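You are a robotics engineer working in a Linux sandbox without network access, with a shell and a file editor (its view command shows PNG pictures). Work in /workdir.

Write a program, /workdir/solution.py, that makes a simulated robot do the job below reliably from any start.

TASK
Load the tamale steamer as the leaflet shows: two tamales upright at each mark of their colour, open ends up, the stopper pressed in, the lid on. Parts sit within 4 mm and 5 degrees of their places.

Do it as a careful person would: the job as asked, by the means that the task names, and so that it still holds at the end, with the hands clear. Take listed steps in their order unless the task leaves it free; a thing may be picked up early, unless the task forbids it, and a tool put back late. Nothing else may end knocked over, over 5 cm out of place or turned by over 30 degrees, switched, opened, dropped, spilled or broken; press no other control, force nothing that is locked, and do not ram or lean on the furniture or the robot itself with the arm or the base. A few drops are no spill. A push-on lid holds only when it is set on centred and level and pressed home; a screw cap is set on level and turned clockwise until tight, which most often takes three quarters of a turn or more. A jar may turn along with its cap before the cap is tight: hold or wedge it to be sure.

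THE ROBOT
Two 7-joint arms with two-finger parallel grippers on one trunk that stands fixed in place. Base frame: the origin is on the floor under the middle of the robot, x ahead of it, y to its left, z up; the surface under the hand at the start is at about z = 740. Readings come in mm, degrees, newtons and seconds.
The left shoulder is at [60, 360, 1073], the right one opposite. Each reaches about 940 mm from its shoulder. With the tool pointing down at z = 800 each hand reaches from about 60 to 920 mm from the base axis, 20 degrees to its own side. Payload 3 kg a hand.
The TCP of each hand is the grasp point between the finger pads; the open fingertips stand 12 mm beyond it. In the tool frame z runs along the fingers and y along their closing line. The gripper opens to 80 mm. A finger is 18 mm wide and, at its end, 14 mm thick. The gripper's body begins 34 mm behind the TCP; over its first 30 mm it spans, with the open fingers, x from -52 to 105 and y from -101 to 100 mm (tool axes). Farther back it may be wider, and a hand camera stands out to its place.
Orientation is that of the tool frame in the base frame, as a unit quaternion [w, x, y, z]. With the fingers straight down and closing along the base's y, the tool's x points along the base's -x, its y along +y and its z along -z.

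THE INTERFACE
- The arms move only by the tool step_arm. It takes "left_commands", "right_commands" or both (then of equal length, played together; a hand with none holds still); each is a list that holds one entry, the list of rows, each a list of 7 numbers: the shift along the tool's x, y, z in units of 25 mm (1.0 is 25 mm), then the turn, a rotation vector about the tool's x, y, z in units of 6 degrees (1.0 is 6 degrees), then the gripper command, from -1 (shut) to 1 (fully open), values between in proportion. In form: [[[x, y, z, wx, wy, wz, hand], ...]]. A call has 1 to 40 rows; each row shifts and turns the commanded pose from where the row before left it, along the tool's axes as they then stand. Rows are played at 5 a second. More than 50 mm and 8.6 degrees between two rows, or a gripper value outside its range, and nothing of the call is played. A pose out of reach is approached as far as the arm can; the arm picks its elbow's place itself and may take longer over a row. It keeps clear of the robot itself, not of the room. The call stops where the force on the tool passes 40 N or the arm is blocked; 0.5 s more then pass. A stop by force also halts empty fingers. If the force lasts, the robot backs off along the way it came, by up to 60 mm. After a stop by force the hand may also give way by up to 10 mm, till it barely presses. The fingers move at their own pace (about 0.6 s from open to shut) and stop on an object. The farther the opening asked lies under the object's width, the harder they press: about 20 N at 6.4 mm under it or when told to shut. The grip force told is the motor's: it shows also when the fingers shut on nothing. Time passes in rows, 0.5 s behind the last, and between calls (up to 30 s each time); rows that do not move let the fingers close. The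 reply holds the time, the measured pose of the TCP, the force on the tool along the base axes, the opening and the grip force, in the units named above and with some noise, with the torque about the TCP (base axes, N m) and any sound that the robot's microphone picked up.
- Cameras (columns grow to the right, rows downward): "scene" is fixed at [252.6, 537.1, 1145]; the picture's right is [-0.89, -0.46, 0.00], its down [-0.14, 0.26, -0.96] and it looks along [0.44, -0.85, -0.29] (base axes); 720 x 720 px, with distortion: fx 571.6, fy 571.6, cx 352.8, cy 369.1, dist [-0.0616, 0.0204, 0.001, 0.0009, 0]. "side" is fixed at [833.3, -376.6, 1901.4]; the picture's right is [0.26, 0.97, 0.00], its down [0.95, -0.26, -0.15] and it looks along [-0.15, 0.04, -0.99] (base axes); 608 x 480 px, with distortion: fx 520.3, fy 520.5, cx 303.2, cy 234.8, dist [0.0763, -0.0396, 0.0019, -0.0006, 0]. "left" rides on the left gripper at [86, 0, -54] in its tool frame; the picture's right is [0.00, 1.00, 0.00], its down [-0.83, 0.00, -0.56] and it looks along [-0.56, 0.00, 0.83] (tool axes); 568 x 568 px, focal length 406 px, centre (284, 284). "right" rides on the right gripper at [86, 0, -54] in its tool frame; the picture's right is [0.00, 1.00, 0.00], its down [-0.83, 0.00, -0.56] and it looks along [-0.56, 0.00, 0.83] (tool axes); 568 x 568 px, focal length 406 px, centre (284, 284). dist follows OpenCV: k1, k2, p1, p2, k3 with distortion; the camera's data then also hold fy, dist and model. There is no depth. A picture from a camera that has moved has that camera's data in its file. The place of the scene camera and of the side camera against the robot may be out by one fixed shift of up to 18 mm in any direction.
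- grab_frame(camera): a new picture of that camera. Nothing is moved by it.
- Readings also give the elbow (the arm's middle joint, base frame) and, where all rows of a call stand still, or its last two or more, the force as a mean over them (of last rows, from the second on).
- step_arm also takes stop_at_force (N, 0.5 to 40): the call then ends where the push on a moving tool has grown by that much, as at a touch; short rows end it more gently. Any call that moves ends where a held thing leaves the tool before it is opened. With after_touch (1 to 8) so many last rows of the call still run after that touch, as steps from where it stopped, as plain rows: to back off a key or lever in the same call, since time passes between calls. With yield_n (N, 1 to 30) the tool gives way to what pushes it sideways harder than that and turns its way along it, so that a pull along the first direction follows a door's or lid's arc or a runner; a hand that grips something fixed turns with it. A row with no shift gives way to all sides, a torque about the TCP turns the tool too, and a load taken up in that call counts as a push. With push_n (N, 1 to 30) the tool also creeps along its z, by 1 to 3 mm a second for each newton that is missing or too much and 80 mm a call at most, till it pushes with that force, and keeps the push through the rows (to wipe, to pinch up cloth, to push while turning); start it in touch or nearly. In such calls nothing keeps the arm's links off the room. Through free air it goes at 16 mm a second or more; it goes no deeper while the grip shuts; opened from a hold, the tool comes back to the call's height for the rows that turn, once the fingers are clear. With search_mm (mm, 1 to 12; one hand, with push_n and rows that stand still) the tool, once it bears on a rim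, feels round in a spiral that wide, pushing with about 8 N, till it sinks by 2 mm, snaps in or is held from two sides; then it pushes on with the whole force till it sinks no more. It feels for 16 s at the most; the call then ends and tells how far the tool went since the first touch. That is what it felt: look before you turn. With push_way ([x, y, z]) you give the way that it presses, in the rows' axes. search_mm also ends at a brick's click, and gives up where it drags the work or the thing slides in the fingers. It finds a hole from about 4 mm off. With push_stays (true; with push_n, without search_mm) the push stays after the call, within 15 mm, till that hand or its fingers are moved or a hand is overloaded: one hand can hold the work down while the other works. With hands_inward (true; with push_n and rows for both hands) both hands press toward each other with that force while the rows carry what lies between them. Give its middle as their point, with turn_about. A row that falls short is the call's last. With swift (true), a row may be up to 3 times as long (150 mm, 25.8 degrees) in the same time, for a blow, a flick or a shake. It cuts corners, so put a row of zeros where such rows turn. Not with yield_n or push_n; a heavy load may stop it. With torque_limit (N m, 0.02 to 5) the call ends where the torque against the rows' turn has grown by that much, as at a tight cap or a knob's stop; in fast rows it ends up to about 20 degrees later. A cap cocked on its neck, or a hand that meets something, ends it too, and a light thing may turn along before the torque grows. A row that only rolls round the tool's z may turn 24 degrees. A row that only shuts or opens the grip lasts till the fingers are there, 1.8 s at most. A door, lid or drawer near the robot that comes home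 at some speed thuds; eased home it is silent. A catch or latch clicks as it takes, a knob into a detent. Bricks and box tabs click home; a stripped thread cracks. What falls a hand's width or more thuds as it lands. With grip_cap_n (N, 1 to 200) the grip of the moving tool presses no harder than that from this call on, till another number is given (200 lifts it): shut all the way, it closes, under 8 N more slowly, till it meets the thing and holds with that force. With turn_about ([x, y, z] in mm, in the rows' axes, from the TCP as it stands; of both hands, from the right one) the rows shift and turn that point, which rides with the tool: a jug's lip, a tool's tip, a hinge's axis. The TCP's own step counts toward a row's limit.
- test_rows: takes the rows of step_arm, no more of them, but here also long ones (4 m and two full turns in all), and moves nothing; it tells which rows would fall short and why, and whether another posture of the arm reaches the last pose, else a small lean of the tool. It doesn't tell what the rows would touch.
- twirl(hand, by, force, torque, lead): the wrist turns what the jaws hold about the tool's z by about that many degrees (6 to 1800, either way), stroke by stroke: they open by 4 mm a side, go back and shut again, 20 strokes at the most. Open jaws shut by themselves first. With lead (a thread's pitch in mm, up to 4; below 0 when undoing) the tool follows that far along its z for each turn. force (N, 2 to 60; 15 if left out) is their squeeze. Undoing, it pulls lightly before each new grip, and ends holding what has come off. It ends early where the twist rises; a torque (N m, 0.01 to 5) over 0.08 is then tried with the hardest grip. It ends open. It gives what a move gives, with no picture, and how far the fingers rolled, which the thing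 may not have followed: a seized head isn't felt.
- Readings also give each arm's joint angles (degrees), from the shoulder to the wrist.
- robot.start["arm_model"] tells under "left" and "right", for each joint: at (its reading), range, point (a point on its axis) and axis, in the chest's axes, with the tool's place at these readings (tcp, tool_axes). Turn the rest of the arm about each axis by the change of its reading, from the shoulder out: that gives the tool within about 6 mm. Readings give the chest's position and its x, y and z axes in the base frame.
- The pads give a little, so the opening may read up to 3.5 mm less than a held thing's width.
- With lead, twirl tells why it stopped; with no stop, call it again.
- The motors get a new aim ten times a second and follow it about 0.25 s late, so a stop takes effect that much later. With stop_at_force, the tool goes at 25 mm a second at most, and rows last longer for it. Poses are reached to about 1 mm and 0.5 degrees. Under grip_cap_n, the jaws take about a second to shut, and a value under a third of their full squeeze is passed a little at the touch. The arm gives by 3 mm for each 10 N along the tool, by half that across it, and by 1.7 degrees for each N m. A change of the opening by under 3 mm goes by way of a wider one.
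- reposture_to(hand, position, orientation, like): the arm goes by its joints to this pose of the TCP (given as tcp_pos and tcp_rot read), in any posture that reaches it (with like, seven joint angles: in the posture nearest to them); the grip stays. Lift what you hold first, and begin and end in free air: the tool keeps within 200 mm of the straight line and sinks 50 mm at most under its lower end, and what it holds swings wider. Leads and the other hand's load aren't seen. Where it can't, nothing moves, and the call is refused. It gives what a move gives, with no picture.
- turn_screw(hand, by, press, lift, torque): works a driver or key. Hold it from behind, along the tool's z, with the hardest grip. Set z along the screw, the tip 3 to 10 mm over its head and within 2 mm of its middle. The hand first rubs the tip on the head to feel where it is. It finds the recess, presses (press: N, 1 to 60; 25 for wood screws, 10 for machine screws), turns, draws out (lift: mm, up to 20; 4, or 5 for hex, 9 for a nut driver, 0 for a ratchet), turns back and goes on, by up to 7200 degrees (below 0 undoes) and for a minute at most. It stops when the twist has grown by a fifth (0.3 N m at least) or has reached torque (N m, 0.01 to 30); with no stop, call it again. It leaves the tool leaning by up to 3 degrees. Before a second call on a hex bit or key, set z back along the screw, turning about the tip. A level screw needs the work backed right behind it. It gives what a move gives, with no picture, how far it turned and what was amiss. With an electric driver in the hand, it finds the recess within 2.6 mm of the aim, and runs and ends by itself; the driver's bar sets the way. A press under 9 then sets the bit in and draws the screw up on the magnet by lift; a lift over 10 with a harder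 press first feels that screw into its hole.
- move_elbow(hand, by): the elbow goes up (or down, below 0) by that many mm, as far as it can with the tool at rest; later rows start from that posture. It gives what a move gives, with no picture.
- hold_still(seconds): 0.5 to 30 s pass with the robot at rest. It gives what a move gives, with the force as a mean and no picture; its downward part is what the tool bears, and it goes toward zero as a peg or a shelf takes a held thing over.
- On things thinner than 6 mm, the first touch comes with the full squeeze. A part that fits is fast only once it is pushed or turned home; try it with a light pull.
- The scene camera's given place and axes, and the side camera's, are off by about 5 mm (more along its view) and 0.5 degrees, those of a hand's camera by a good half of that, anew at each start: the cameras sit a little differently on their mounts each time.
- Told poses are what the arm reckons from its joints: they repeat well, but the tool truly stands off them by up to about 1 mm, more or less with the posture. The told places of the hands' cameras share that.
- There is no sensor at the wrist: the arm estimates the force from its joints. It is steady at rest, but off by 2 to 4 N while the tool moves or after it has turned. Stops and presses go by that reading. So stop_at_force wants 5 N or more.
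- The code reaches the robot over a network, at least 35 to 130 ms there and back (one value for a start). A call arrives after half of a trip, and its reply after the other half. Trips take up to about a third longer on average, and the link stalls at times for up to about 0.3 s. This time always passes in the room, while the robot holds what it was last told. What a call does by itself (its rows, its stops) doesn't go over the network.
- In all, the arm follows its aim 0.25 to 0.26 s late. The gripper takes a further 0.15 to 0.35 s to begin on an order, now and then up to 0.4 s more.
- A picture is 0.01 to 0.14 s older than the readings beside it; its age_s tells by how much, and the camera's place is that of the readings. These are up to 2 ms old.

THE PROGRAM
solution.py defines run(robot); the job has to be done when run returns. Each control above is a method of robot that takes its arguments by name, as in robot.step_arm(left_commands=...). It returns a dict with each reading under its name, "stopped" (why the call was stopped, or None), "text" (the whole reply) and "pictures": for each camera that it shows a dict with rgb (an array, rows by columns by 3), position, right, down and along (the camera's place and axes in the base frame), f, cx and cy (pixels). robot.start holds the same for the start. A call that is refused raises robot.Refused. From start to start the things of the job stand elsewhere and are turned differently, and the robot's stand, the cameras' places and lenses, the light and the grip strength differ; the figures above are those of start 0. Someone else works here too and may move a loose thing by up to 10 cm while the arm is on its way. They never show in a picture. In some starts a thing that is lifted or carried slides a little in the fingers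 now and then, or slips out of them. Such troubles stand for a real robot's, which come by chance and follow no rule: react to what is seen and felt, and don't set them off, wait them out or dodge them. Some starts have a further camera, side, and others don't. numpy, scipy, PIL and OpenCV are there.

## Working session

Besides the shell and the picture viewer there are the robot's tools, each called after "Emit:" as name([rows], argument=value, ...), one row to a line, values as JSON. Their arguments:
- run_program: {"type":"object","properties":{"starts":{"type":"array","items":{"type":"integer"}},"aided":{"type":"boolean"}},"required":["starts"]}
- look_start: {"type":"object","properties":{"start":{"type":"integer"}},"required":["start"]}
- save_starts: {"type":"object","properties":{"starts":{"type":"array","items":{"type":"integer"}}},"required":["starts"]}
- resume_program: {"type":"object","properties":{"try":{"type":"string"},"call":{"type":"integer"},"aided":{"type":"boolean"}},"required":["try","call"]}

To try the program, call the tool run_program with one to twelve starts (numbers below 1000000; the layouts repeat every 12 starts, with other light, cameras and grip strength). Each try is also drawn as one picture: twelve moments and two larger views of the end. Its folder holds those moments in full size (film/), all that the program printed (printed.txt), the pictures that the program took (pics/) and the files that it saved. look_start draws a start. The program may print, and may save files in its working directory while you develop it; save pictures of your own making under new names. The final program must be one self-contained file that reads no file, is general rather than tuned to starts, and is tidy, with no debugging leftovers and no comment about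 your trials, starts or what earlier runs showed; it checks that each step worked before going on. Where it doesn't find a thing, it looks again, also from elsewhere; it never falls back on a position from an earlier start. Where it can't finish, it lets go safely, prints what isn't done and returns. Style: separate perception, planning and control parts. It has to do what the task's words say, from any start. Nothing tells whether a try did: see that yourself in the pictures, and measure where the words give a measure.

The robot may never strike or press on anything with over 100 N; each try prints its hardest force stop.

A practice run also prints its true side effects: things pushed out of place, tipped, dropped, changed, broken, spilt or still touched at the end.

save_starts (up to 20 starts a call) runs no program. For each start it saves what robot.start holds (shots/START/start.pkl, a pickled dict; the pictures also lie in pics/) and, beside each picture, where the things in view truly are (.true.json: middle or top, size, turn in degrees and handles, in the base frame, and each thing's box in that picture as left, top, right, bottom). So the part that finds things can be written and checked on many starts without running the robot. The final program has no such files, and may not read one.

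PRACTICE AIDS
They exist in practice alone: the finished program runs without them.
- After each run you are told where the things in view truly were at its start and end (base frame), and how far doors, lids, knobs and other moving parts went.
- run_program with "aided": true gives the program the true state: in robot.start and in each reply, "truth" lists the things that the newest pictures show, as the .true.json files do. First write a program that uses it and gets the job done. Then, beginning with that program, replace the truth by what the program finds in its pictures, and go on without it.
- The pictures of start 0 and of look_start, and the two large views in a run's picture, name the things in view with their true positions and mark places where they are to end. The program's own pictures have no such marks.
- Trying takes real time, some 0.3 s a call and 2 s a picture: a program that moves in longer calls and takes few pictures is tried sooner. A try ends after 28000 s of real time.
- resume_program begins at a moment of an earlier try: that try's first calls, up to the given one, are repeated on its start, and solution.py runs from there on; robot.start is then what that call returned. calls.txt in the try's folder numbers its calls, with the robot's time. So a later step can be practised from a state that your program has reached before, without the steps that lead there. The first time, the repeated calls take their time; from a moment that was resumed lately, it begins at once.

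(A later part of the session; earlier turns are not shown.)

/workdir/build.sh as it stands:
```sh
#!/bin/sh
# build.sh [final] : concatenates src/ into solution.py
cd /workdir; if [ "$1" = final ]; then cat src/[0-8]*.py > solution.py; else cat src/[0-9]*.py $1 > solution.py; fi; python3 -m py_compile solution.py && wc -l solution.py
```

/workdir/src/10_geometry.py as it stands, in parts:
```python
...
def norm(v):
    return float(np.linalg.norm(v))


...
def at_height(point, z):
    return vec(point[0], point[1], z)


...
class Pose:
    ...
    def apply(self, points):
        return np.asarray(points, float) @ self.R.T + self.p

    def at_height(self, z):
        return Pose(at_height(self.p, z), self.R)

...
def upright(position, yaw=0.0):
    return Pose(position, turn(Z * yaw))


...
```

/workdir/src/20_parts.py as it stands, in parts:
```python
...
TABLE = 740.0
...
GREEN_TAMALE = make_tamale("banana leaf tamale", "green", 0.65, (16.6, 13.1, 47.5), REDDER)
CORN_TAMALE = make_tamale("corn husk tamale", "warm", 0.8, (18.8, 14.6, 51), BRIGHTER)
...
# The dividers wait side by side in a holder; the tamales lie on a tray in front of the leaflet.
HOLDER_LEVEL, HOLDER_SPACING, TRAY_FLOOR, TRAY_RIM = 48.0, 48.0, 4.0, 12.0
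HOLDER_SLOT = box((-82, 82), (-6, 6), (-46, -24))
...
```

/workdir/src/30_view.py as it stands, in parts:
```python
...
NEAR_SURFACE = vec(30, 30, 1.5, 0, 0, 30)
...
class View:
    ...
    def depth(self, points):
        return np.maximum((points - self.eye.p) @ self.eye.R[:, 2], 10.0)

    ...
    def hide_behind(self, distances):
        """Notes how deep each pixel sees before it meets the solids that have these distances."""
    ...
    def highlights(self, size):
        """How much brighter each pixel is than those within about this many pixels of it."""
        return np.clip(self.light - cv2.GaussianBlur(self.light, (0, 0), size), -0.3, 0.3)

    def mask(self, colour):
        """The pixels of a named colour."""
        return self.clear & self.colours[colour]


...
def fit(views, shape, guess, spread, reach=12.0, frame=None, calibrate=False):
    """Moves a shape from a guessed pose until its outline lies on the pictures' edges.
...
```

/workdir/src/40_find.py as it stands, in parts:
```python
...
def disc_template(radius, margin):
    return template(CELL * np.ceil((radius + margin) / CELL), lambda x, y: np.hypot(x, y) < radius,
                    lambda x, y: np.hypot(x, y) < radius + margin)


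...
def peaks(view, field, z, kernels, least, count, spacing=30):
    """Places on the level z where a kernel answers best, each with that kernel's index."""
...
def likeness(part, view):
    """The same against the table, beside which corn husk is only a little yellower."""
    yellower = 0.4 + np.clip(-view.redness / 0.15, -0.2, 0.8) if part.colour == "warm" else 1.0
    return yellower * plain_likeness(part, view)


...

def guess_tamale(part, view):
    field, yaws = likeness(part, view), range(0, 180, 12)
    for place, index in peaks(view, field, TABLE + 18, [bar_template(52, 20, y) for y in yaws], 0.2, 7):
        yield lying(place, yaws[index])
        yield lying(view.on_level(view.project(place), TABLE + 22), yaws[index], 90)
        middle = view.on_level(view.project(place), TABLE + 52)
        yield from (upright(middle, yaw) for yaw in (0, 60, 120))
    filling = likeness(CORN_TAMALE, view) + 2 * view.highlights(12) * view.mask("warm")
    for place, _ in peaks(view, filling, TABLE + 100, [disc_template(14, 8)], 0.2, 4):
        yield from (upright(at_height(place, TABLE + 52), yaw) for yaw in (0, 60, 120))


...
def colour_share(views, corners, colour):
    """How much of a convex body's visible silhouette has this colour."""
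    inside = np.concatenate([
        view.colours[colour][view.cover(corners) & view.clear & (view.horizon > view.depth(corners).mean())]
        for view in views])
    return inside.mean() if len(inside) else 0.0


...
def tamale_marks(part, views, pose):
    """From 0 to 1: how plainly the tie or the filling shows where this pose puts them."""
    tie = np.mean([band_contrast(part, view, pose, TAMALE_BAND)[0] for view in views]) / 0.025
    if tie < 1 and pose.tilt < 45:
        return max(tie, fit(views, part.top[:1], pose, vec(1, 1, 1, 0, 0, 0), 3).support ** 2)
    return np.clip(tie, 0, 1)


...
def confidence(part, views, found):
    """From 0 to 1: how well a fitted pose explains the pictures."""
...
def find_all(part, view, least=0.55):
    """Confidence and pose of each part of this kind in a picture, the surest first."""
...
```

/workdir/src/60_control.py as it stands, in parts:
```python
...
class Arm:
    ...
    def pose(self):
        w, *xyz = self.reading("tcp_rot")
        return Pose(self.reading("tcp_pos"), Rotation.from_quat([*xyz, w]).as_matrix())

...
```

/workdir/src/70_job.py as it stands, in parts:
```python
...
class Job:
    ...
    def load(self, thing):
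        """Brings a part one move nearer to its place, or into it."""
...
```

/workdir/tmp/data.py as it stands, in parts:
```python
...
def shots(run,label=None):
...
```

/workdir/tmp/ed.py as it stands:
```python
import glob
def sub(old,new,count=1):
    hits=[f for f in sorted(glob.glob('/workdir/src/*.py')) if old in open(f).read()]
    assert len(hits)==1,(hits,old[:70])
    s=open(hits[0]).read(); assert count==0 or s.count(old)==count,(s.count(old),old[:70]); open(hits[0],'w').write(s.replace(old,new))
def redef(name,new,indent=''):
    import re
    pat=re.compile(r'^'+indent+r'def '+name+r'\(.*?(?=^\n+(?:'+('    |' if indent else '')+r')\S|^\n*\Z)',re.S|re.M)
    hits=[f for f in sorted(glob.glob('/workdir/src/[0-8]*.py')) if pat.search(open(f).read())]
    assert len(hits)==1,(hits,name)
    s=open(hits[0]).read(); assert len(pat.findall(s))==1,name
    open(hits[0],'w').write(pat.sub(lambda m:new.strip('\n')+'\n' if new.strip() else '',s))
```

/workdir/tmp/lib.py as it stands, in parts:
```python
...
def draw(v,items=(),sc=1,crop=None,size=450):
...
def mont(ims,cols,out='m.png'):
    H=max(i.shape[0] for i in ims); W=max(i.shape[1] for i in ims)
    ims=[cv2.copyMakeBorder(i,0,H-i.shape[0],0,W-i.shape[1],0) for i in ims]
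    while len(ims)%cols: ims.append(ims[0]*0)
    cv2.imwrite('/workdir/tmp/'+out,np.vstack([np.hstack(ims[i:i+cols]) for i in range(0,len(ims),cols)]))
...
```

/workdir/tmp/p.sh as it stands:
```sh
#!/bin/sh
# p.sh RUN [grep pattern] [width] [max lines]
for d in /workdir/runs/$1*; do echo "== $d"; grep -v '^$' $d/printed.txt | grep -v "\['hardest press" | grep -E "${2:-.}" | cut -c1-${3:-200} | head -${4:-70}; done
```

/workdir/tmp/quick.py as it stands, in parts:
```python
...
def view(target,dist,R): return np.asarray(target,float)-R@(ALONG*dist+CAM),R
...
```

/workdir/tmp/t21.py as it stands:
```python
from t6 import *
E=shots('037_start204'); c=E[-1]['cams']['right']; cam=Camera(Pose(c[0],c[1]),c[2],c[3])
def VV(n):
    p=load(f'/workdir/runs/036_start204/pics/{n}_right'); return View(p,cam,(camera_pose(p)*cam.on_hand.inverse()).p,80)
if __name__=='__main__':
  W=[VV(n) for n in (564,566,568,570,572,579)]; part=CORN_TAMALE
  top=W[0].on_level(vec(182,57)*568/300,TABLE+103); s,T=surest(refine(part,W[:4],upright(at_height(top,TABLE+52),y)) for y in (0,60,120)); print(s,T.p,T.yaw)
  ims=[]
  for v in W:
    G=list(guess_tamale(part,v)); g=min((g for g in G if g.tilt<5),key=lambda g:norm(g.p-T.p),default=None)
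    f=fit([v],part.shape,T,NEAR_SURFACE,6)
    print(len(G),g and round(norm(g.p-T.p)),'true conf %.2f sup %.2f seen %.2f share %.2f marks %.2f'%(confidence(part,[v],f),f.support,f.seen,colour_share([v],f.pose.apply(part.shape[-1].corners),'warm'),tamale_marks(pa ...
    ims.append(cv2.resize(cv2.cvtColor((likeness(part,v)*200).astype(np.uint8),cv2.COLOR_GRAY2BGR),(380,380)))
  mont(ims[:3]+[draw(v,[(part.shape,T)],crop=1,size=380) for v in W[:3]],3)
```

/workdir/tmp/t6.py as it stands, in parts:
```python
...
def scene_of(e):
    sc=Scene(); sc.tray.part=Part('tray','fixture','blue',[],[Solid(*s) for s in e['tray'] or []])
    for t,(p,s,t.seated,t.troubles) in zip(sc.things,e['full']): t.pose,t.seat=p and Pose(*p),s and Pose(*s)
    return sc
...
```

```bash
cd /workdir/tmp; cat > t24.py <<'EOF'
from t21 import *
ims=[]
for r in pickle.load(open('miss.pkl','rb')):
    if isinstance(r[4],int): continue
    f,p=r[4]; run=f.split('/')[1]; e=next(e for e in shots(run) if e['file'].endswith(f)); v=V(e); t=min(e['truth'],key=lambda t:norm(t['centre']-p)); part=CORN_TAMALE if 'corn' in t['name'] else GREEN_TAMALE
    v.hide_behind(scene_of(e).distances_from_steamer); T=upright(p,t['yaw']); 
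    g=min((g for g in guess_tamale(part,v) if g.tilt<5),key=lambda g:norm(g.p-T.p),default=None); F=fit([v],part.shape,T,NEAR_SURFACE,6)
    print(e['label'],round(v.depth(p)),g and round(norm(g.p-T.p)),'true conf %.2f sup %.2f seen %.2f share %.2f marks %.2f'%(confidence(part,[v],F),F.support,F.seen,colour_share([v],F.pose.apply(part.shape[-1].corners),part.colour),tamale_marks(part,[v],F.pose)),[(round(s,2),round(norm(p.p-T.p)),round(p.tilt)) for s,p in find_all(part,v,.4)])
    ims.append(draw(v,[(part.shape,F.pose)],crop=1,size=240))
mont(ims,4)
EOF
python3 t24.py
```

```text
close_view 217 15 true conf 0.62 sup 0.78 seen 1.00 share 0.52 marks 0.60 [(0.64, 1, 0), (0.46, 57, 90)]
close_view 260 2 true conf 0.46 sup 0.89 seen 1.00 share 1.00 marks 0.03 [(0.46, 1, 0)]
close_view 219 16 true conf 0.84 sup 0.84 seen 1.00 share 0.54 marks 1.00 [(0.43, 45, 90)]
search 583 10 true conf 0.97 sup 0.97 seen 1.00 share 0.77 marks 1.00 [(0.79, 10, 0)]
stand_in_pot 551 27 true conf 0.35 sup 0.68 seen 1.00 share 0.67 marks 0.02 [(0.69, 162, 90), (0.59, 53, 90), (0.54, 94, 90), (0.46, 27, 0)]
close_view 175 2 true conf 0.81 sup 0.81 seen 0.85 share 0.46 marks 1.00 [(0.87, 100, 0), (0.52, 2, 0)]
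close_view 144 3 true conf 0.73 sup 0.76 seen 0.84 share 0.45 marks 0.92 [(0.9, 192, 90), (0.58, 2, 0)]
close_view 165 16 true conf 0.40 sup 0.67 seen 0.72 share 0.36 marks 0.20 [(0.82, 119, 0)]
```

View /workdir/tmp/m.png

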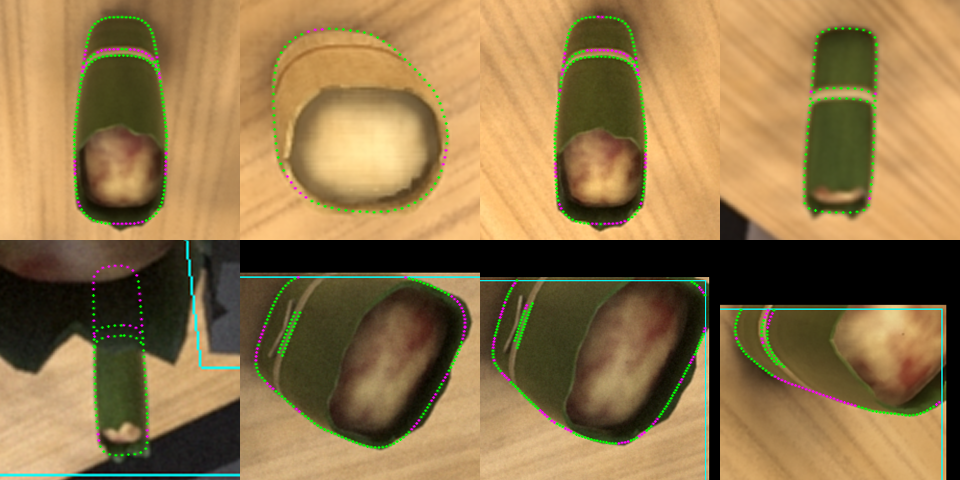

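```bash
cd /workdir/tmp; cat > e1.py <<'EOF'
from ed import *
sub('''    filling = likeness(CORN_TAMALE, view) + 2 * view.highlights(12) * view.mask("warm")
    for place, _ in peaks(view, filling, TABLE + 100, [disc_template(14, 8)], 0.2, 4):
        yield from (upright(at_height(place, TABLE + 52), yaw) for yaw in (0, 60, 120))
''','''    filling = 2 * view.highlights(12)
    filling = filling * view.mask("warm") + field if part.colour == "warm" else filling - field
    for place, _ in peaks(view, filling, TABLE + 100, [disc_template(14, 7)], 0.2, 4):
        yield from (upright(at_height(place, TABLE + 52), yaw) for yaw in (0, 60, 120))
''')
EOF
python3 e1.py;  python3 t23.py; python3 t24.py
```

```text
('green', 0) 27 [0.78 0.04 1.43]
('green', 1) 35 [1.   0.   1.49]
('warm', 0) 20 [0.85 0.05 2.4 ]
('warm', 1) 21 [1.   0.   1.63]
close_view 217 2 true conf 0.62 sup 0.78 seen 1.00 share 0.52 marks 0.60 [(0.65, 1, 0), (0.46, 57, 90)]
close_view 260 2 true conf 0.46 sup 0.89 seen 1.00 share 1.00 marks 0.03 [(0.46, 1, 0)]
search 583 5 true conf 0.97 sup 0.97 seen 1.00 share 0.77 marks 1.00 [(0.79, 10, 0)]
stand_in_pot 551 4 true conf 0.35 sup 0.68 seen 1.00 share 0.67 marks 0.02 [(0.69, 162, 90), (0.59, 53, 90), (0.54, 94, 90), (0.46, 27, 0), (0.4, 4, 0)]
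close_view 175 1 true conf 0.81 sup 0.81 seen 0.85 share 0.46 marks 1.00 [(0.87, 100, 0), (0.52, 2, 0)]
close_view 144 1 true conf 0.73 sup 0.76 seen 0.84 share 0.45 marks 0.92 [(0.9, 192, 90), (0.5, 3, 0)]
close_view 165 16 true conf 0.40 sup 0.67 seen 0.72 share 0.36 marks 0.20 [(0.82, 119, 0)]
close_view 458 91 true conf 0.92 sup 0.92 seen 1.00 share 1.00 marks 1.00 [(0.41, 314, 0)]
```

```bash
cd /workdir/tmp; cat > e1.py <<'EOF'
from ed import *
sub('''    filling = 2 * view.highlights(12)
    filling = filling * view.mask("warm") + field if part.colour == "warm" else filling - field
    for place, _ in peaks(view, filling, TABLE + 100, [disc_template(14, 7)], 0.2, 4):
''','''    bright = 2 * view.highlights(12)
    filling = bright * view.mask("warm") + field if part.colour == "warm" else bright - field
    for place, _ in peaks(view, filling, TABLE + 100, [disc_template(14, 8)], 0.2, 5):
''')
sub('''def guess_tamale(part, view):
''','''def guess_tamale(part, view):
    """A tamale shows as a bar of its colour; a standing one also by the filling in its open end."""
''')
sub("HOLDER_LEVEL, HOLDER_SPACING, TRAY_FLOOR, TRAY_RIM = 48.0, 48.0, 4.0, 12.0","HOLDER_LEVEL, HOLDER_SPACING, TRAY_RIM = 48.0, 48.0, 12.0")
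EOF
python3 e1.py;  python3 t23.py; cd ..; ./build.sh
```

```text
('green', 0) 27 [0.78 0.04 1.73]
('green', 1) 35 [1.  0.  1.7]
('warm', 0) 20 [0.9  0.05 2.77]
('warm', 1) 21 [1.   0.   2.01]
2162 solution.py
```

Emit:
run_program(starts=[206,207,208,209,210,211], aided=true)

```text
start 206: the program ran to its end; ended at 1174 s after 614 calls; force stops 0; side effects: none; picture: runs/038_start206/film.png
truly, at the start (base frame, mm): steaming rack middle [459.0, -214.0, 769.0], turned 179.0 degrees; wide divider middle [617.0, 116.0, 788.0], turned -36.0 degrees; narrow divider middle [645.0, 155.0, 788.0], turned -36.0 degrees; banana leaf tamale middle [539.0, -436.0, 760.0], turned -92.0 degrees; banana leaf tamale middle [663.0, -518.0, 760.0], turned -96.0 degrees; corn husk tamale middle [534.0, -506.0, 760.0], turned -93.0 degrees; corn husk tamale middle [524.0, -645.0, 760.0], turned -95.0 degrees; banana leaf tamale middle [529.0, -574.0, 760.0], turned -92.0 degrees; banana leaf tamale middle [653.0, -656.0, 760.0], turned -96.0 degrees; corn husk tamale middle [669.0, -446.0, 760.0], turned -93.0 degrees; corn husk tamale middle [659.0, -586.0, 760.0], turned -95.0 degrees; steamer lid middle [852.0, -1.0, 766.0], turned -89.0 degrees; filler stopper middle [551.0, -51.0, 754.0], turned 46.0 degrees; divider holder middle [631.0, 136.0, 751.0], turned -36.0 degrees; steamer pot middle [747.0, -240.0, 820.0], turned -90.0 degrees
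truly, at the end (base frame, mm): steaming rack middle [765.0, -240.0, 773.0], turned -170.0 degrees; wide divider middle [765.0, -240.0, 816.0], turned -90.0 degrees; narrow divider middle [765.0, -240.0, 816.0], turned 180.0 degrees; banana leaf tamale middle [708.0, -215.0, 828.0], turned 136.0 degrees; banana leaf tamale middle [741.0, -180.0, 828.0], turned 135.0 degrees; corn husk tamale middle [824.0, -217.0, 828.0], turned 45.0 degrees; corn husk tamale middle [708.0, -264.0, 828.0], turned 44.0 degrees; banana leaf tamale middle [824.0, -265.0, 828.0], turned 135.0 degrees; banana leaf tamale middle [789.0, -297.0, 828.0], turned 136.0 degrees; corn husk tamale middle [791.0, -181.0, 828.0], turned 44.0 degrees; corn husk tamale middle [742.0, -297.0, 828.0], turned 44.0 degrees; steamer lid middle [766.0, -240.0, 918.0], turned -113.0 degrees; filler stopper middle [640.0, -239.0, 792.0], turned 26.0 degrees; corn hopper middle [650.0, 370.0, 767.0], turned -90.0 degrees; tamale tray middle [595.0, -546.0, 746.0], turned -94.0 degrees

start 207: the program ran to its end; ended at 1292 s after 678 calls; force stops 0; side effects: none; picture: runs/038_start207/film.png
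truly, at the start (base frame, mm): steaming rack middle [656.0, 22.0, 769.0], turned -88.0 degrees; wide divider middle [696.0, 153.0, 788.0], turned -3.0 degrees; narrow divider middle [699.0, 201.0, 788.0], turned -3.0 degrees; banana leaf tamale middle [609.0, -452.0, 760.0], turned -100.0 degrees; banana leaf tamale middle [721.0, -551.0, 760.0], turned -104.0 degrees; corn husk tamale middle [595.0, -521.0, 760.0], turned -101.0 degrees; corn husk tamale middle [566.0, -657.0, 760.0], turned -103.0 degrees; banana leaf tamale middle [581.0, -587.0, 760.0], turned -100.0 degrees; banana leaf tamale middle [693.0, -686.0, 760.0], turned -104.0 degrees; corn husk tamale middle [736.0, -480.0, 760.0], turned -101.0 degrees; corn husk tamale middle [707.0, -617.0, 760.0], turned -103.0 degrees; steamer lid middle [872.0, -5.0, 766.0], turned -95.0 degrees; filler stopper middle [515.0, -203.0, 754.0], turned -104.0 degrees; mill crank middle [547.0, 493.0, 777.0], turned -87.0 degrees; crank nut middle [545.0, 380.0, 748.0], turned -90.0 degrees; bearing bush middle [610.0, 495.0, 751.0], turned -90.0 degrees
truly, at the end (base frame, mm): steaming rack middle [764.0, -239.0, 773.0], turned -75.0 degrees; wide divider middle [764.0, -239.0, 816.0], turned -90.0 degrees; narrow divider middle [764.0, -240.0, 816.0], turned 180.0 degrees; banana leaf tamale middle [707.0, -215.0, 828.0], turned 135.0 degrees; banana leaf tamale middle [824.0, -265.0, 828.0], turned 136.0 degrees; corn husk tamale middle [789.0, -182.0, 828.0], turned 45.0 degrees; corn husk tamale middle [707.0, -264.0, 828.0], turned 44.0 degrees; banana leaf tamale middle [740.0, -181.0, 828.0], turned 135.0 degrees; banana leaf tamale middle [791.0, -298.0, 828.0], turned 135.0 degrees; corn husk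 tamale middle [823.0, -215.0, 828.0], turned 46.0 degrees; corn husk tamale middle [740.0, -299.0, 828.0], turned 45.0 degrees; steamer lid middle [764.0, -240.0, 918.0], turned -105.0 degrees; filler stopper middle [639.0, -240.0, 792.0], turned 176.0 degrees; crank nut middle [545.0, 380.0, 748.0], turned -90.0 degrees; mill crank middle [547.0, 493.0, 777.0], turned -87.0 degrees; corn hopper middle [650.0, 370.0, 767.0], turned -90.0 degrees

start 208: the program ran to its end; ended at 1284 s after 666 calls; force stops 0; side effects: none; picture: runs/038_start208/film.png
truly, at the start (base frame, mm): steaming rack middle [655.0, -5.0, 769.0], turned -90.0 degrees; wide divider middle [708.0, 138.0, 788.0], turned 16.0 degrees; narrow divider middle [695.0, 185.0, 788.0], turned 16.0 degrees; banana leaf tamale middle [595.0, -448.0, 760.0], turned -103.0 degrees; banana leaf tamale middle [702.0, -552.0, 760.0], turned -107.0 degrees; corn husk tamale middle [577.0, -516.0, 760.0], turned -104.0 degrees; corn husk tamale middle [542.0, -651.0, 760.0], turned -106.0 degrees; banana leaf tamale middle [560.0, -582.0, 760.0], turned -103.0 degrees; banana leaf tamale middle [667.0, -685.0, 760.0], turned -107.0 degrees; corn husk tamale middle [721.0, -482.0, 760.0], turned -104.0 degrees; corn husk tamale middle [685.0, -618.0, 760.0], turned -106.0 degrees; steamer lid middle [891.0, -18.0, 766.0], turned -89.0 degrees; filler stopper middle [584.0, -160.0, 754.0], turned 157.0 degrees; cone strainer middle [160.0, -645.0, 765.0], turned -180.0 degrees; tamale tray middle [630.0, -566.0, 746.0], turned -105.0 degrees
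truly, at the end (base frame, mm): steaming rack middle [767.0, -239.0, 773.0], turned -80.0 degrees; wide divider middle [765.0, -239.0, 816.0], turned -90.0 degrees; narrow divider middle [765.0, -239.0, 816.0], turned 180.0 degrees; banana leaf tamale middle [708.0, -215.0, 828.0], turned 135.0 degrees; banana leaf tamale middle [825.0, -264.0, 828.0], turned 135.0 degrees; corn husk tamale middle [790.0, -181.0, 828.0], turned 45.0 degrees; corn husk tamale middle [708.0, -264.0, 828.0], turned 44.0 degrees; banana leaf tamale middle [741.0, -181.0, 828.0], turned 135.0 degrees; banana leaf tamale middle [790.0, -298.0, 828.0], turned 135.0 degrees; corn husk tamale middle [825.0, -216.0, 828.0], turned 44.0 degrees; corn husk tamale middle [741.0, -296.0, 828.0], turned 44.0 degrees; steamer lid middle [765.0, -240.0, 918.0], turned -88.0 degrees; filler stopper middle [640.0, -239.0, 792.0], turned 157.0 degrees; crank nut middle [545.0, 380.0, 748.0], turned -90.0 degrees; corn hopper middle [650.0, 370.0, 767.0], turned -90.0 degrees; bearing bush middle [610.0, 495.0, 751.0], turned -90.0 degrees

start 209: the program ran to its end; ended at 1277 s after 662 calls; force stops 0; side effects: none; picture: runs/038_start209/film.png
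truly, at the start (base frame, mm): steaming rack middle [538.0, 71.0, 769.0], turned 43.0 degrees; wide divider middle [786.0, 145.0, 788.0], turned -1.0 degrees; narrow divider middle [786.0, 193.0, 788.0], turned -1.0 degrees; banana leaf tamale middle [611.0, -485.0, 760.0], turned -85.0 degrees; banana leaf tamale middle [744.0, -552.0, 760.0], turned -89.0 degrees; corn husk tamale middle [614.0, -555.0, 760.0], turned -86.0 degrees; corn husk tamale middle [621.0, -695.0, 760.0], turned -88.0 degrees; banana leaf tamale middle [617.0, -623.0, 760.0], turned -85.0 degrees; banana leaf tamale middle [750.0, -690.0, 760.0], turned -89.0 degrees; corn husk tamale middle [741.0, -480.0, 760.0], turned -86.0 degrees; corn husk tamale middle [747.0, -620.0, 760.0], turned -88.0 degrees; steamer lid middle [881.0, -14.0, 766.0], turned -92.0 degrees; filler stopper middle [545.0, -223.0, 754.0], turned 56.0 degrees; cone strainer middle [160.0, -645.0, 765.0], turned -180.0 degrees; tamale tray middle [680.0, -587.0, 746.0], turned -87.0 degrees
truly, at the end (base frame, mm): steaming rack middle [768.0, -242.0, 773.0], turned 52.0 degrees; wide divider middle [769.0, -243.0, 816.0], turned -92.0 degrees; narrow divider middle [768.0, -243.0, 816.0], turned 178.0 degrees; banana leaf tamale middle [712.0, -217.0, 828.0], turned 133.0 degrees; banana leaf tamale middle [745.0, -183.0, 828.0], turned 133.0 degrees; corn husk tamale middle [826.0, -219.0, 828.0], turned 43.0 degrees; corn husk tamale middle [709.0, -266.0, 828.0], turned 42.0 degrees; banana leaf tamale middle [825.0, -269.0, 828.0], turned 134.0 degrees; banana leaf tamale middle [791.0, -300.0, 828.0], turned 134.0 degrees; corn husk tamale middle [795.0, -186.0, 828.0], turned 42.0 degrees; corn husk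 tamale middle [742.0, -300.0, 828.0], turned 43.0 degrees; steamer lid middle [766.0, -240.0, 918.0], turned -91.0 degrees; filler stopper middle [642.0, -238.0, 792.0], turned -26.0 degrees; crank nut middle [545.0, 380.0, 748.0], turned -90.0 degrees; mill crank middle [547.0, 493.0, 777.0], turned -87.0 degrees; corn hopper middle [650.0, 370.0, 767.0], turned -90.0 degrees

start 210: the program ran to its end; ended at 1463 s after 770 calls; force stops 1, the hardest at 40 N; side effects: none; picture: runs/038_start210/film.png
truly, at the start (base frame, mm): steaming rack middle [441.0, -23.0, 769.0], turned 9.0 degrees; wide divider middle [777.0, 141.0, 788.0], turned -5.0 degrees; narrow divider middle [781.0, 189.0, 788.0], turned -5.0 degrees; banana leaf tamale middle [621.0, -455.0, 760.0], turned -115.0 degrees; banana leaf tamale middle [704.0, -578.0, 760.0], turned -119.0 degrees; corn husk tamale middle [590.0, -517.0, 760.0], turned -116.0 degrees; corn husk tamale middle [526.0, -642.0, 760.0], turned -118.0 degrees; banana leaf tamale middle [559.0, -578.0, 760.0], turned -115.0 degrees; banana leaf tamale middle [642.0, -701.0, 760.0], turned -119.0 degrees; corn husk tamale middle [737.0, -514.0, 760.0], turned -116.0 degrees; corn husk tamale middle [674.0, -639.0, 760.0], turned -118.0 degrees; steamer lid middle [833.0, 1.0, 766.0], turned -88.0 degrees; filler stopper middle [549.0, -209.0, 754.0], turned 165.0 degrees; tamale tray middle [631.0, -578.0, 746.0], turned -117.0 degrees; steamer pot middle [747.0, -240.0, 820.0], turned -90.0 degrees; cone strainer middle [160.0, -645.0, 765.0], turned -180.0 degrees
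truly, at the end (base frame, mm): steaming rack middle [766.0, -240.0, 773.0], turned 16.0 degrees; wide divider middle [766.0, -236.0, 816.0], turned -90.0 degrees; narrow divider middle [766.0, -237.0, 816.0], turned 180.0 degrees; banana leaf tamale middle [707.0, -213.0, 828.0], turned 135.0 degrees; banana leaf tamale middle [824.0, -262.0, 828.0], turned 137.0 degrees; corn husk tamale middle [791.0, -179.0, 828.0], turned 45.0 degrees; corn husk tamale middle [743.0, -295.0, 828.0], turned 45.0 degrees; banana leaf tamale middle [741.0, -180.0, 828.0], turned 136.0 degrees; banana leaf tamale middle [791.0, -294.0, 828.0], turned -45.0 degrees; corn husk tamale middle [824.0, -211.0, 828.0], turned 45.0 degrees; corn husk tamale middle [710.0, -261.0, 828.0], turned 44.0 degrees; steamer lid middle [767.0, -235.0, 918.0], turned -112.0 degrees; filler stopper middle [641.0, -236.0, 792.0], turned 85.0 degrees; crank nut middle [545.0, 380.0, 748.0], turned -90.0 degrees; corn hopper middle [650.0, 370.0, 767.0], turned -90.0 degrees; feed worm middle [685.0, 490.0, 765.0], turned -90.0 degrees

start 211: the program ran to its end; ended at 1202 s after 645 calls; force stops 0; side effects: none; picture: runs/038_start211/film.png
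truly, at the start (base frame, mm): steaming rack middle [655.0, -5.0, 769.0], turned -90.0 degrees; wide divider middle [660.0, 131.0, 788.0], turned 12.0 degrees; narrow divider middle [650.0, 178.0, 788.0], turned 12.0 degrees; banana leaf tamale middle [574.0, -448.0, 760.0], turned -82.0 degrees; banana leaf tamale middle [710.0, -507.0, 760.0], turned -86.0 degrees; corn husk tamale middle [581.0, -517.0, 760.0], turned -83.0 degrees; corn husk tamale middle [594.0, -657.0, 760.0], turned -85.0 degrees; banana leaf tamale middle [587.0, -585.0, 760.0], turned -82.0 degrees; banana leaf tamale middle [724.0, -645.0, 760.0], turned -86.0 degrees; corn husk tamale middle [703.0, -436.0, 760.0], turned -83.0 degrees; corn husk tamale middle [717.0, -575.0, 760.0], turned -85.0 degrees; steamer lid middle [878.0, 7.0, 766.0], turned -88.0 degrees; filler stopper middle [525.0, -73.0, 754.0], turned -61.0 degrees; mill crank middle [547.0, 493.0, 777.0], turned -87.0 degrees; crank nut middle [545.0, 380.0, 748.0], turned -90.0 degrees; bearing bush middle [610.0, 495.0, 751.0], turned -90.0 degrees
truly, at the end (base frame, mm): steaming rack middle [765.0, -240.0, 773.0], turned -80.0 degrees; wide divider middle [766.0, -239.0, 816.0], turned -90.0 degrees; narrow divider middle [766.0, -239.0, 816.0], turned -180.0 degrees; banana leaf tamale middle [708.0, -215.0, 828.0], turned 137.0 degrees; banana leaf tamale middle [742.0, -181.0, 828.0], turned 135.0 degrees; corn husk tamale middle [825.0, -215.0, 828.0], turned 45.0 degrees; corn husk tamale middle [709.0, -264.0, 828.0], turned 44.0 degrees; banana leaf tamale middle [824.0, -263.0, 828.0], turned 135.0 degrees; banana leaf tamale middle [790.0, -298.0, 828.0], turned 135.0 degrees; corn husk tamale middle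 [790.0, -182.0, 828.0], turned 45.0 degrees; corn husk tamale middle [742.0, -296.0, 828.0], turned 46.0 degrees; steamer lid middle [766.0, -239.0, 918.0], turned -110.0 degrees; filler stopper middle [640.0, -239.0, 792.0], turned -161.0 degrees; crank nut middle [545.0, 380.0, 748.0], turned -90.0 degrees; mill crank middle [547.0, 493.0, 777.0], turned -87.0 degrees; corn hopper middle [650.0, 370.0, 767.0], turned -90.0 degrees
```

```bash
cd /workdir; tmp/p.sh 038 "^Load|^The|^Not|leant|drag|search|felt|False|Error" 170 30; tmp/p.sh 038_start209 "judge|lid" 190 30; tmp/p.sh 038_start210 . 200 24
```

```text
== /workdir/runs/038_start206
The steamer is loaded.
== /workdir/runs/038_start207
Loading the banana leaf tamale: it slipped out of the right hand.
  [297 550] felt [501.9 -60.3 837.2] left 27.2 yaw 155 pitch 50 open 41
  [300 553] felt [502.7  19.3 837.2] left 27.2 yaw 155 pitch 50 open 41
  [303 558] felt [ 442.7 -140.2  837. ] left 27.0 yaw 155 pitch 50 open 41
  [422 780] felt [501.8 -60.3 838. ] left 27.9 yaw 155 pitch 50 open 40
  [425 783] felt [502.7  19.3 838.2] left 28.2 yaw 155 pitch 50 open 40
  [428 787] felt [ 441.8 -140.3  838.1] left 28.0 yaw 155 pitch 50 open 40
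  [628 1184] drag lid [870.   -3.9 764.3] yaw -1 tilt 0.0 err [-2.   1.1 -1.7] (-95.0 0)
The steamer is loaded.
== /workdir/runs/038_start208
Loading the corn husk tamale: the fingers closed to 0 mm, not on the corn husk tamale.
  [612 1158] drag lid [890.9 -18.5 765.9] yaw 1 tilt 0.0 err [-0.1 -0.5 -0.1] (-89.0 0)
The steamer is loaded.
== /workdir/runs/038_start209
  [272 505] felt [502.3 -60.6 838. ] left 28.2 yaw 155 pitch 50 open 41
  [275 508] felt [501.5  20.2 838. ] left 28.2 yaw 155 pitch 50 open 41
  [278 512] felt [ 441.7 -141.   838. ] left 28.2 yaw 155 pitch 50 open 41
Loading the corn husk tamale: it slipped out of the right hand.
  [609 1160] drag lid [880.9 -15.  765.7] yaw -3 tilt 0.0 err [-0.1 -1.  -0.3] (-92.0 0)
The steamer is loaded.
== /workdir/runs/038_start210
Loading the banana leaf tamale: it slipped out of the right hand.
Loading the corn husk tamale: it slipped out of the right hand.
Loading the corn husk tamale: it slipped out of the right hand.
Loading the corn husk tamale: the right arm was stopped: stopped in row 3 (right hand): the force on the tool passed its limit at 40 N (the readings are from after the st
Loading the corn husk tamale: the pot isn't where it was.
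  [547 1036] judge banana False [-1.2 -4.   0. ] [0. 0. 2.] sup 0.97 pot [ 766.7 -235.7  740.6] 0.1  0.0 err [-0.3  0.6  0.6] (135.0 0)
  [549 1038] judge banana False [-0.9 -4.   0. ] [0.  0.  1.6] sup 0.92 pot [ 766.6 -235.5  740.6] 0.1  0.0 err [-0.3  0.5  0.6] (135.0 0)
  [664 1263] felt [499.5 -59.9 772.9] left 3.4 yaw 60 pitch 0 open 40
Loading the corn husk tamale: it slipped out of the right hand.
The steamer is loaded.
== /workdir/runs/038_start211
  [598 1097] drag lid [878.3   6.9 765.3] yaw -0 tilt 0.0 err [ 0.3 -0.1 -0.7] (-88.0 0)
The steamer is loaded.
== /workdir/runs/038_start209
  [37 68] judge stoppe True [-0.2  0.3 -0.3] [0. 0. 0.] sup 0.65 pot [ 765.1 -240.6  741.1] -0.0  0.4 err [-1.  -0.1  1.3] (-25.0 0)
  [63 114] judge rack True [ 0.  -0.3  7. ] [ 0.3 -0.4  0. ] sup 0.87 pot [ 765.6 -239.6  740.9] -0.0  0.5 ERR [ 0.4 -0.   7.8] (54.0 0)
  [101 180] judge wide d True [ 0.9  0.2 -0.5] [0.  0.  0.9] sup 0.68 pot [ 765.7 -239.9  740.9] -0.1  0.0 err [-1.5 -1.1  0.4] (-90.0 0)
  [132 243] judge narrow True [-0.9 -0.6  1.3] [ 0.  0. -0.] sup 0.90 pot [ 765.9 -240.1  740.9] -0.1  0.0 err [ 0.1 -0.6  2.2] (180.0 0)
  [192 349] judge banana True [-0.8  1.6  0. ] [ 0.   0.  -1.7] sup 0.92 pot [ 765.8 -239.7  741. ] -0.1  0.0 err [0.4 0.  1. ] (135.0 0)
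  [245 451] judge banana True [ 0.9 -0.9  0. ] [0.  0.  0.5] sup 0.99 pot [ 765.8 -239.8  741.2] -0.1  0.0 err [0.4 0.3 1.2] (135.0 0)
  [306 561] judge banana True [0.4 1.3 0. ] [ 0.   0.  -0.2] sup 0.91 pot [ 765.8 -239.8  741.1] -0.1  0.0 err [-0.2  0.3  1.1] (135.0 0)
  [361 672] judge banana True [ 0.2 -1.   0. ] [0.  0.  1.5] sup 0.92 pot [ 765.8 -239.7  741.1] -0.1  0.0 err [-0.4  0.5  1.1] (136.0 0)
  [420 788] judge corn h True [0.8 0.8 0. ] [ 0.  0. -1.] sup 0.92 pot [ 765.6 -239.7  740.8] 0.0  0.0 err [-0.   0.3  0.8] (44.0 0)
  [481 914] judge corn h True [ 0.1 -1.2  0. ] [ 0.   0.  -0.3] sup 0.99 pot [ 765.7 -240.1  741.1] 0.0  0.0 err [ 0.5 -0.3  1.1] (45.0 0)
  [545 1033] judge corn h True [0.3 2.1 0. ] [ 0.   0.  -1.3] sup 0.85 pot [ 765.8 -239.8  741.2] 0.1  0.0 err [-0.3 -0.3  1.2] (44.0 0)
  [605 1151] judge corn h True [ 1.4 -1.1  0. ] [ 0.   0.  -0.6] sup 0.92 pot [ 765.7 -239.8  741.1] 0.0  0.0 err [ 0.  -0.6  1.1] (44.0 0)
  [605 1151] STEP lid 12 
  [609 1160] drag lid [880.9 -15.  765.7] yaw -3 tilt 0.0 err [-0.1 -1.  -0.3] (-92.0 0)
  [661 1274] judge lid True [ 1.1 -2.7  1.7] [ 0.1  1.1 -0. ] sup 0.88 pot [ 765.7 -239.8  741.1] 0.0  1.1 ERR [ 1.3 -2.6  1.8] (-91.0 0)
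== /workdir/runs/038_start210
  [17 36] pot [ 764.9 -239.7  741. ] 0.2 [-0.1  2.4 -1.6  0.   0.1 -0. ] dict_values([[135, 315], [45, 225]]) []
  [17 36] STEP stopper 0 
  [31 61] !! step_arm right [639.2, -239.6, 806.4] [-1.7, -0.4, 2.1]  ['heard: snap']
  [35 64] judge stoppe True [ 0.8  1.  -0.2] [0. 0. 0.] sup 0.69 pot [ 764.9 -239.7  741. ] 0.2  0.0 err [-0.5 -0.7  1.1] (85.0 0)
  [35 64] STEP rack 1 
  [49 96] confirm [2.7 1.5 0.1] sup 0.73
  [62 117] judge rack True [0.3 0.4 7.9] [ 1.9 -0.   0. ] sup 0.90 pot [ 762.9 -240.5  740.7] -1.0  1.9 ERR [0.2 1.9 8.6] (15.0 0)
  [62 117] STEP wide divider 2 
  [85 159] confirm [2.2 0.7 0.2] sup 0.81
  [95 177] judge wide d True [ 0.1  0.3 -0.2] [ 0.  0. -0.] sup 0.85 pot [ 763.  -240.6  740.9] -1.0  0.0 err [-0.2 -0.5  0.7] (-91.0 0)
  [95 177] STEP narrow divider 3 
  [127 240] judge narrow True [-0.9  0.7  0.8] [0. 0. 0.] sup 0.88 pot [ 762.9 -240.5  740.6] -1.0  0.0 err [-1.   0.2  1.4] (179.0 0)
  [127 240] STEP banana leaf tamale 5 
  [188 346] judge banana True [0.5 2.2 0. ] [ 0.   0.  -0.9] sup 0.88 pot [ 762.1 -240.1  740.7] -0.6  0.0 err [-0.3  0.8  0.7] (135.0 0)
  [188 346] STEP banana leaf tamale 6 
  [239 444] judge banana True [ 0.6 -1.   0. ] [ 0.   0.  -0.2] sup 0.94 pot [ 761.8 -240.3  740.8] -0.6  0.0 err [-0.8  0.9  0.8] (135.0 0)
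  [239 444] STEP banana leaf tamale 7 
  [281 525] !! step_arm right [497.9, -60.8, 914.7] [-0.5, 0.8, 0.8] [ 21.  11.  13. 131.  -4.  39. -28.] ['stopped in row 2 (right hand): the held thing left the tool; the commanded pose is now the m
Loading the banana leaf tamale: it slipped out of the right hand.
  [288 539] locate banana [495.5 -59.5 793.4] yaw 64 tilt 0.0 err [-0.5 -0.5  1.4] (65.0 0) score 0.81
  [297 553] grip banana [ 820.3 -264.5  972.6] yaw 134 tilt 0.1 err [0.3 0.5 0.6] (136.0 0) [-0.3  0.1 50.3] sup 0.75
  [314 577] judge banana True [-0.4  1.7  0. ] [0.  0.  0.8] sup 0.92 pot [ 761.8 -240.3  740.5] -0.6  0.0 err [-0.6  1.1  0.5] (136.0 0)
  [314 577] STEP banana leaf tamale 4 
  [374 689] judge banana True [-1.  -2.1  0. ] [0.  0.  1.7] sup 0.95 pot [ 762.  -240.1  740.5] -0.6  0.0 err [-0.3  1.   0.5] (135.0 0)
```

```bash
cd /workdir; tmp/p.sh 038_start210 . 260 70 | sed -n 28,50p;  tmp/p.sh 038_start209 . 220 70 | tail -9; tmp/p.sh 03[78] "judge lid" 200 | grep -v ==
```

```text
Loading the corn husk tamale: it slipped out of the right hand.
  [409 764] locate corn h [487.4 -28.6 757.6] yaw 28 tilt 90.0 err [-0.6 -0.6  1.6] (27.0 90) score 0.91
  [424 802] locate corn h [498.6 -59.4 794. ] yaw 66 tilt 0.0 err [-0.4 -0.4  2. ] (65.0 0) score 0.87
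  [433 817] grip corn h [ 787.1 -183.2  964.4] yaw 45 tilt 0.3 err [ 0.1 -0.2  0.4] (45.0 0) [-0.1  0.1 59.9] sup 0.88
  [448 840] judge corn h True [0.9 1.7 0. ] [ 0.   0.  -0.4] sup 0.93 pot [ 761.9 -240.3  740.8] -0.6  0.0 err [-0.6  1.1  0.8] (45.0 0)
  [448 840] STEP corn husk tamale 8 
  [458 863] !! step_arm right [580.9, -342.1, 902.6] [-0.4, 0.6, 0.4] [-11.  11.  13. 133.  -4.  36.  -2.] ['heard: thud', 'stopped in row 11 (right hand): the held thing left the tool; the commanded pose is now the measured one']
Loading the corn husk tamale: it slipped out of the right hand.
  [467 877] locate corn h [ 681.5 -416.7  759.3] yaw -110 tilt 90.0 err [-0.5  0.3  2.3] (-110.0 90) score 0.91
  [468 879] !! step_arm right [657.1, -409.2, 854.6] [0.0, 0.0, -0.5] [-24.  28.  19. 116. -15.  37.  26.] ['stopped in row 3 (right hand): the force on the tool passed its limit at 40 N (the readings are from after the']
Loading the corn husk tamale: the right arm was stopped: stopped in row 3 (right hand): the force on the tool passed its limit at 40 N (the readings are from after the stop); the commanded pose is now the measured one.
  [474 890] locate corn h [ 681.3 -416.6  758.8] yaw -110 tilt 90.0 err [-0.7  0.4  1.8] (-110.0 90) score 0.91
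  [488 919] locate corn h [504.6 -61.7 756.1] yaw -30 tilt 90.0 err [-0.4  0.3  0.1] (-30.0 90) score 0.89
  [507 962] locate corn h [499.7 -60.  794. ] yaw 65 tilt 0.0 err [-0.3 -0.   2. ] (65.0 0) score 0.91
  [517 977] grip corn h [ 820.1 -217.   975.4] yaw 44 tilt 0.2 err [0.1 0.  2.4] (45.0 0) [ 0.2 -0.4 49.6] sup 0.84
Loading the corn husk tamale: the pot isn't where it was.
  [527 999] locate corn h [500.2 -60.  793. ] yaw 156 tilt 0.2 err [0.2 0.  1. ] (155.0 0) score 0.90
  [537 1018] grip corn h [ 824.6 -209.1  973.8] yaw 46 tilt 0.3 err [-0.4 -0.1  0.8] (45.0 0) [ 0.1 -0.1 50.1] sup 0.88
  [547 1036] judge banana False [-1.2 -4.   0. ] [0. 0. 2.] sup 0.97 pot [ 766.7 -235.7  740.6] 0.1  0.0 err [-0.3  0.6  0.6] (135.0 0)
  [547 1036] judge corn h True [ 0.4 -1.1  0. ] [ 0.   0.  -0.2] sup 0.98 pot [ 766.7 -235.7  740.6] 0.1  0.0 err [0.6 0.5 0.6] (45.0 0)
  [547 1036] STEP banana leaf tamale 4 
  [549 1038] judge banana False [-0.9 -4.   0. ] [0.  0.  1.6] sup 0.92 pot [ 766.6 -235.5  740.6] 0.1  0.0 err [-0.3  0.5  0.6] (135.0 0)
  [593 1121] judge banana True [ 0.2 -1.7  0. ] [ 0.   0.  -0.6] sup 0.94 pot [ 766.4 -235.7  740.5] 0.1  0.0 err [-0.1  0.2  0.5] (-45.0 0)
  [545 1033] judge corn h True [0.3 2.1 0. ] [ 0.   0.  -1.3] sup 0.85 pot [ 765.8 -239.8  741.2] 0.1  0.0 err [-0.3 -0.3  1.2] (44.0 0)
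  [545 1033] STEP corn husk tamale 11 
  [605 1151] judge corn h True [ 1.4 -1.1  0. ] [ 0.   0.  -0.6] sup 0.92 pot [ 765.7 -239.8  741.1] 0.0  0.0 err [ 0.  -0.6  1.1] (44.0 0)
  [605 1151] STEP lid 12 
  [609 1160] drag lid [880.9 -15.  765.7] yaw -3 tilt 0.0 err [-0.1 -1.  -0.3] (-92.0 0)
  [652 1259] confirm [ 1.9 -1.8  0.1] sup 0.53
  [655 1265] !! step_arm right [766.3, -241.1, 937.6] [-0.4, 1.0, -0.4]  []
  [661 1274] judge lid True [ 1.1 -2.7  1.7] [ 0.1  1.1 -0. ] sup 0.88 pot [ 765.7 -239.8  741.1] 0.0  1.1 ERR [ 1.3 -2.6  1.8] (-91.0 0)
The steamer is loaded.
  [827 1618] judge lid True [ 0.7 -1.7 -0.4] [ 0.3 -0.2  0. ] sup 0.95 pot [ 765.5 -289.7  740.8] -0.2  0.4 err [ 0.  -1.5 -0.6] (31.0 0)
  [613 1171] judge lid True [ 0.  -1.4 -0. ] [-0.   0.1 -0. ] sup 0.98 pot [ 765.2 -239.   741.1] -0.1  0.1 err [-0.7 -0.3  0.1] (-113.0 0)
  [677 1289] judge lid True [-0.3 -0.4  0.7] [0.  0.3 0. ] sup 0.97 pot [ 763.3 -238.5  740. ] 0.0  0.3 err [-0.8  1.1 -0.3] (-105.0 0)
  [665 1281] judge lid True [-0.1 -0.9  0.2] [ 0.  0. -0.] sup 0.99 pot [ 765.5 -239.2  741. ] -0.4  0.0 err [ 0.5 -0.1  0.2] (-88.0 0)
  [661 1274] judge lid True [ 1.1 -2.7  1.7] [ 0.1  1.1 -0. ] sup 0.88 pot [ 765.7 -239.8  741.1] 0.0  1.1 ERR [ 1.3 -2.6  1.8] (-91.0 0)
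  [769 1460] judge lid True [-0.5 -0.2 -0.1] [0.4 0.2 0. ] sup 0.96 pot [ 766.8 -235.7  740.9] 0.1  0.4 err [-0.5 -1.  -0.2] (-112.0 0)
  [644 1199] judge lid True [ 0.4 -0.3  0.6] [0.3 0.2 0. ] sup 0.98 pot [ 765.7 -239.2  740.9] -0.1  0.4 err [ 0.2 -0.7  0.5] (-110.0 0)
```

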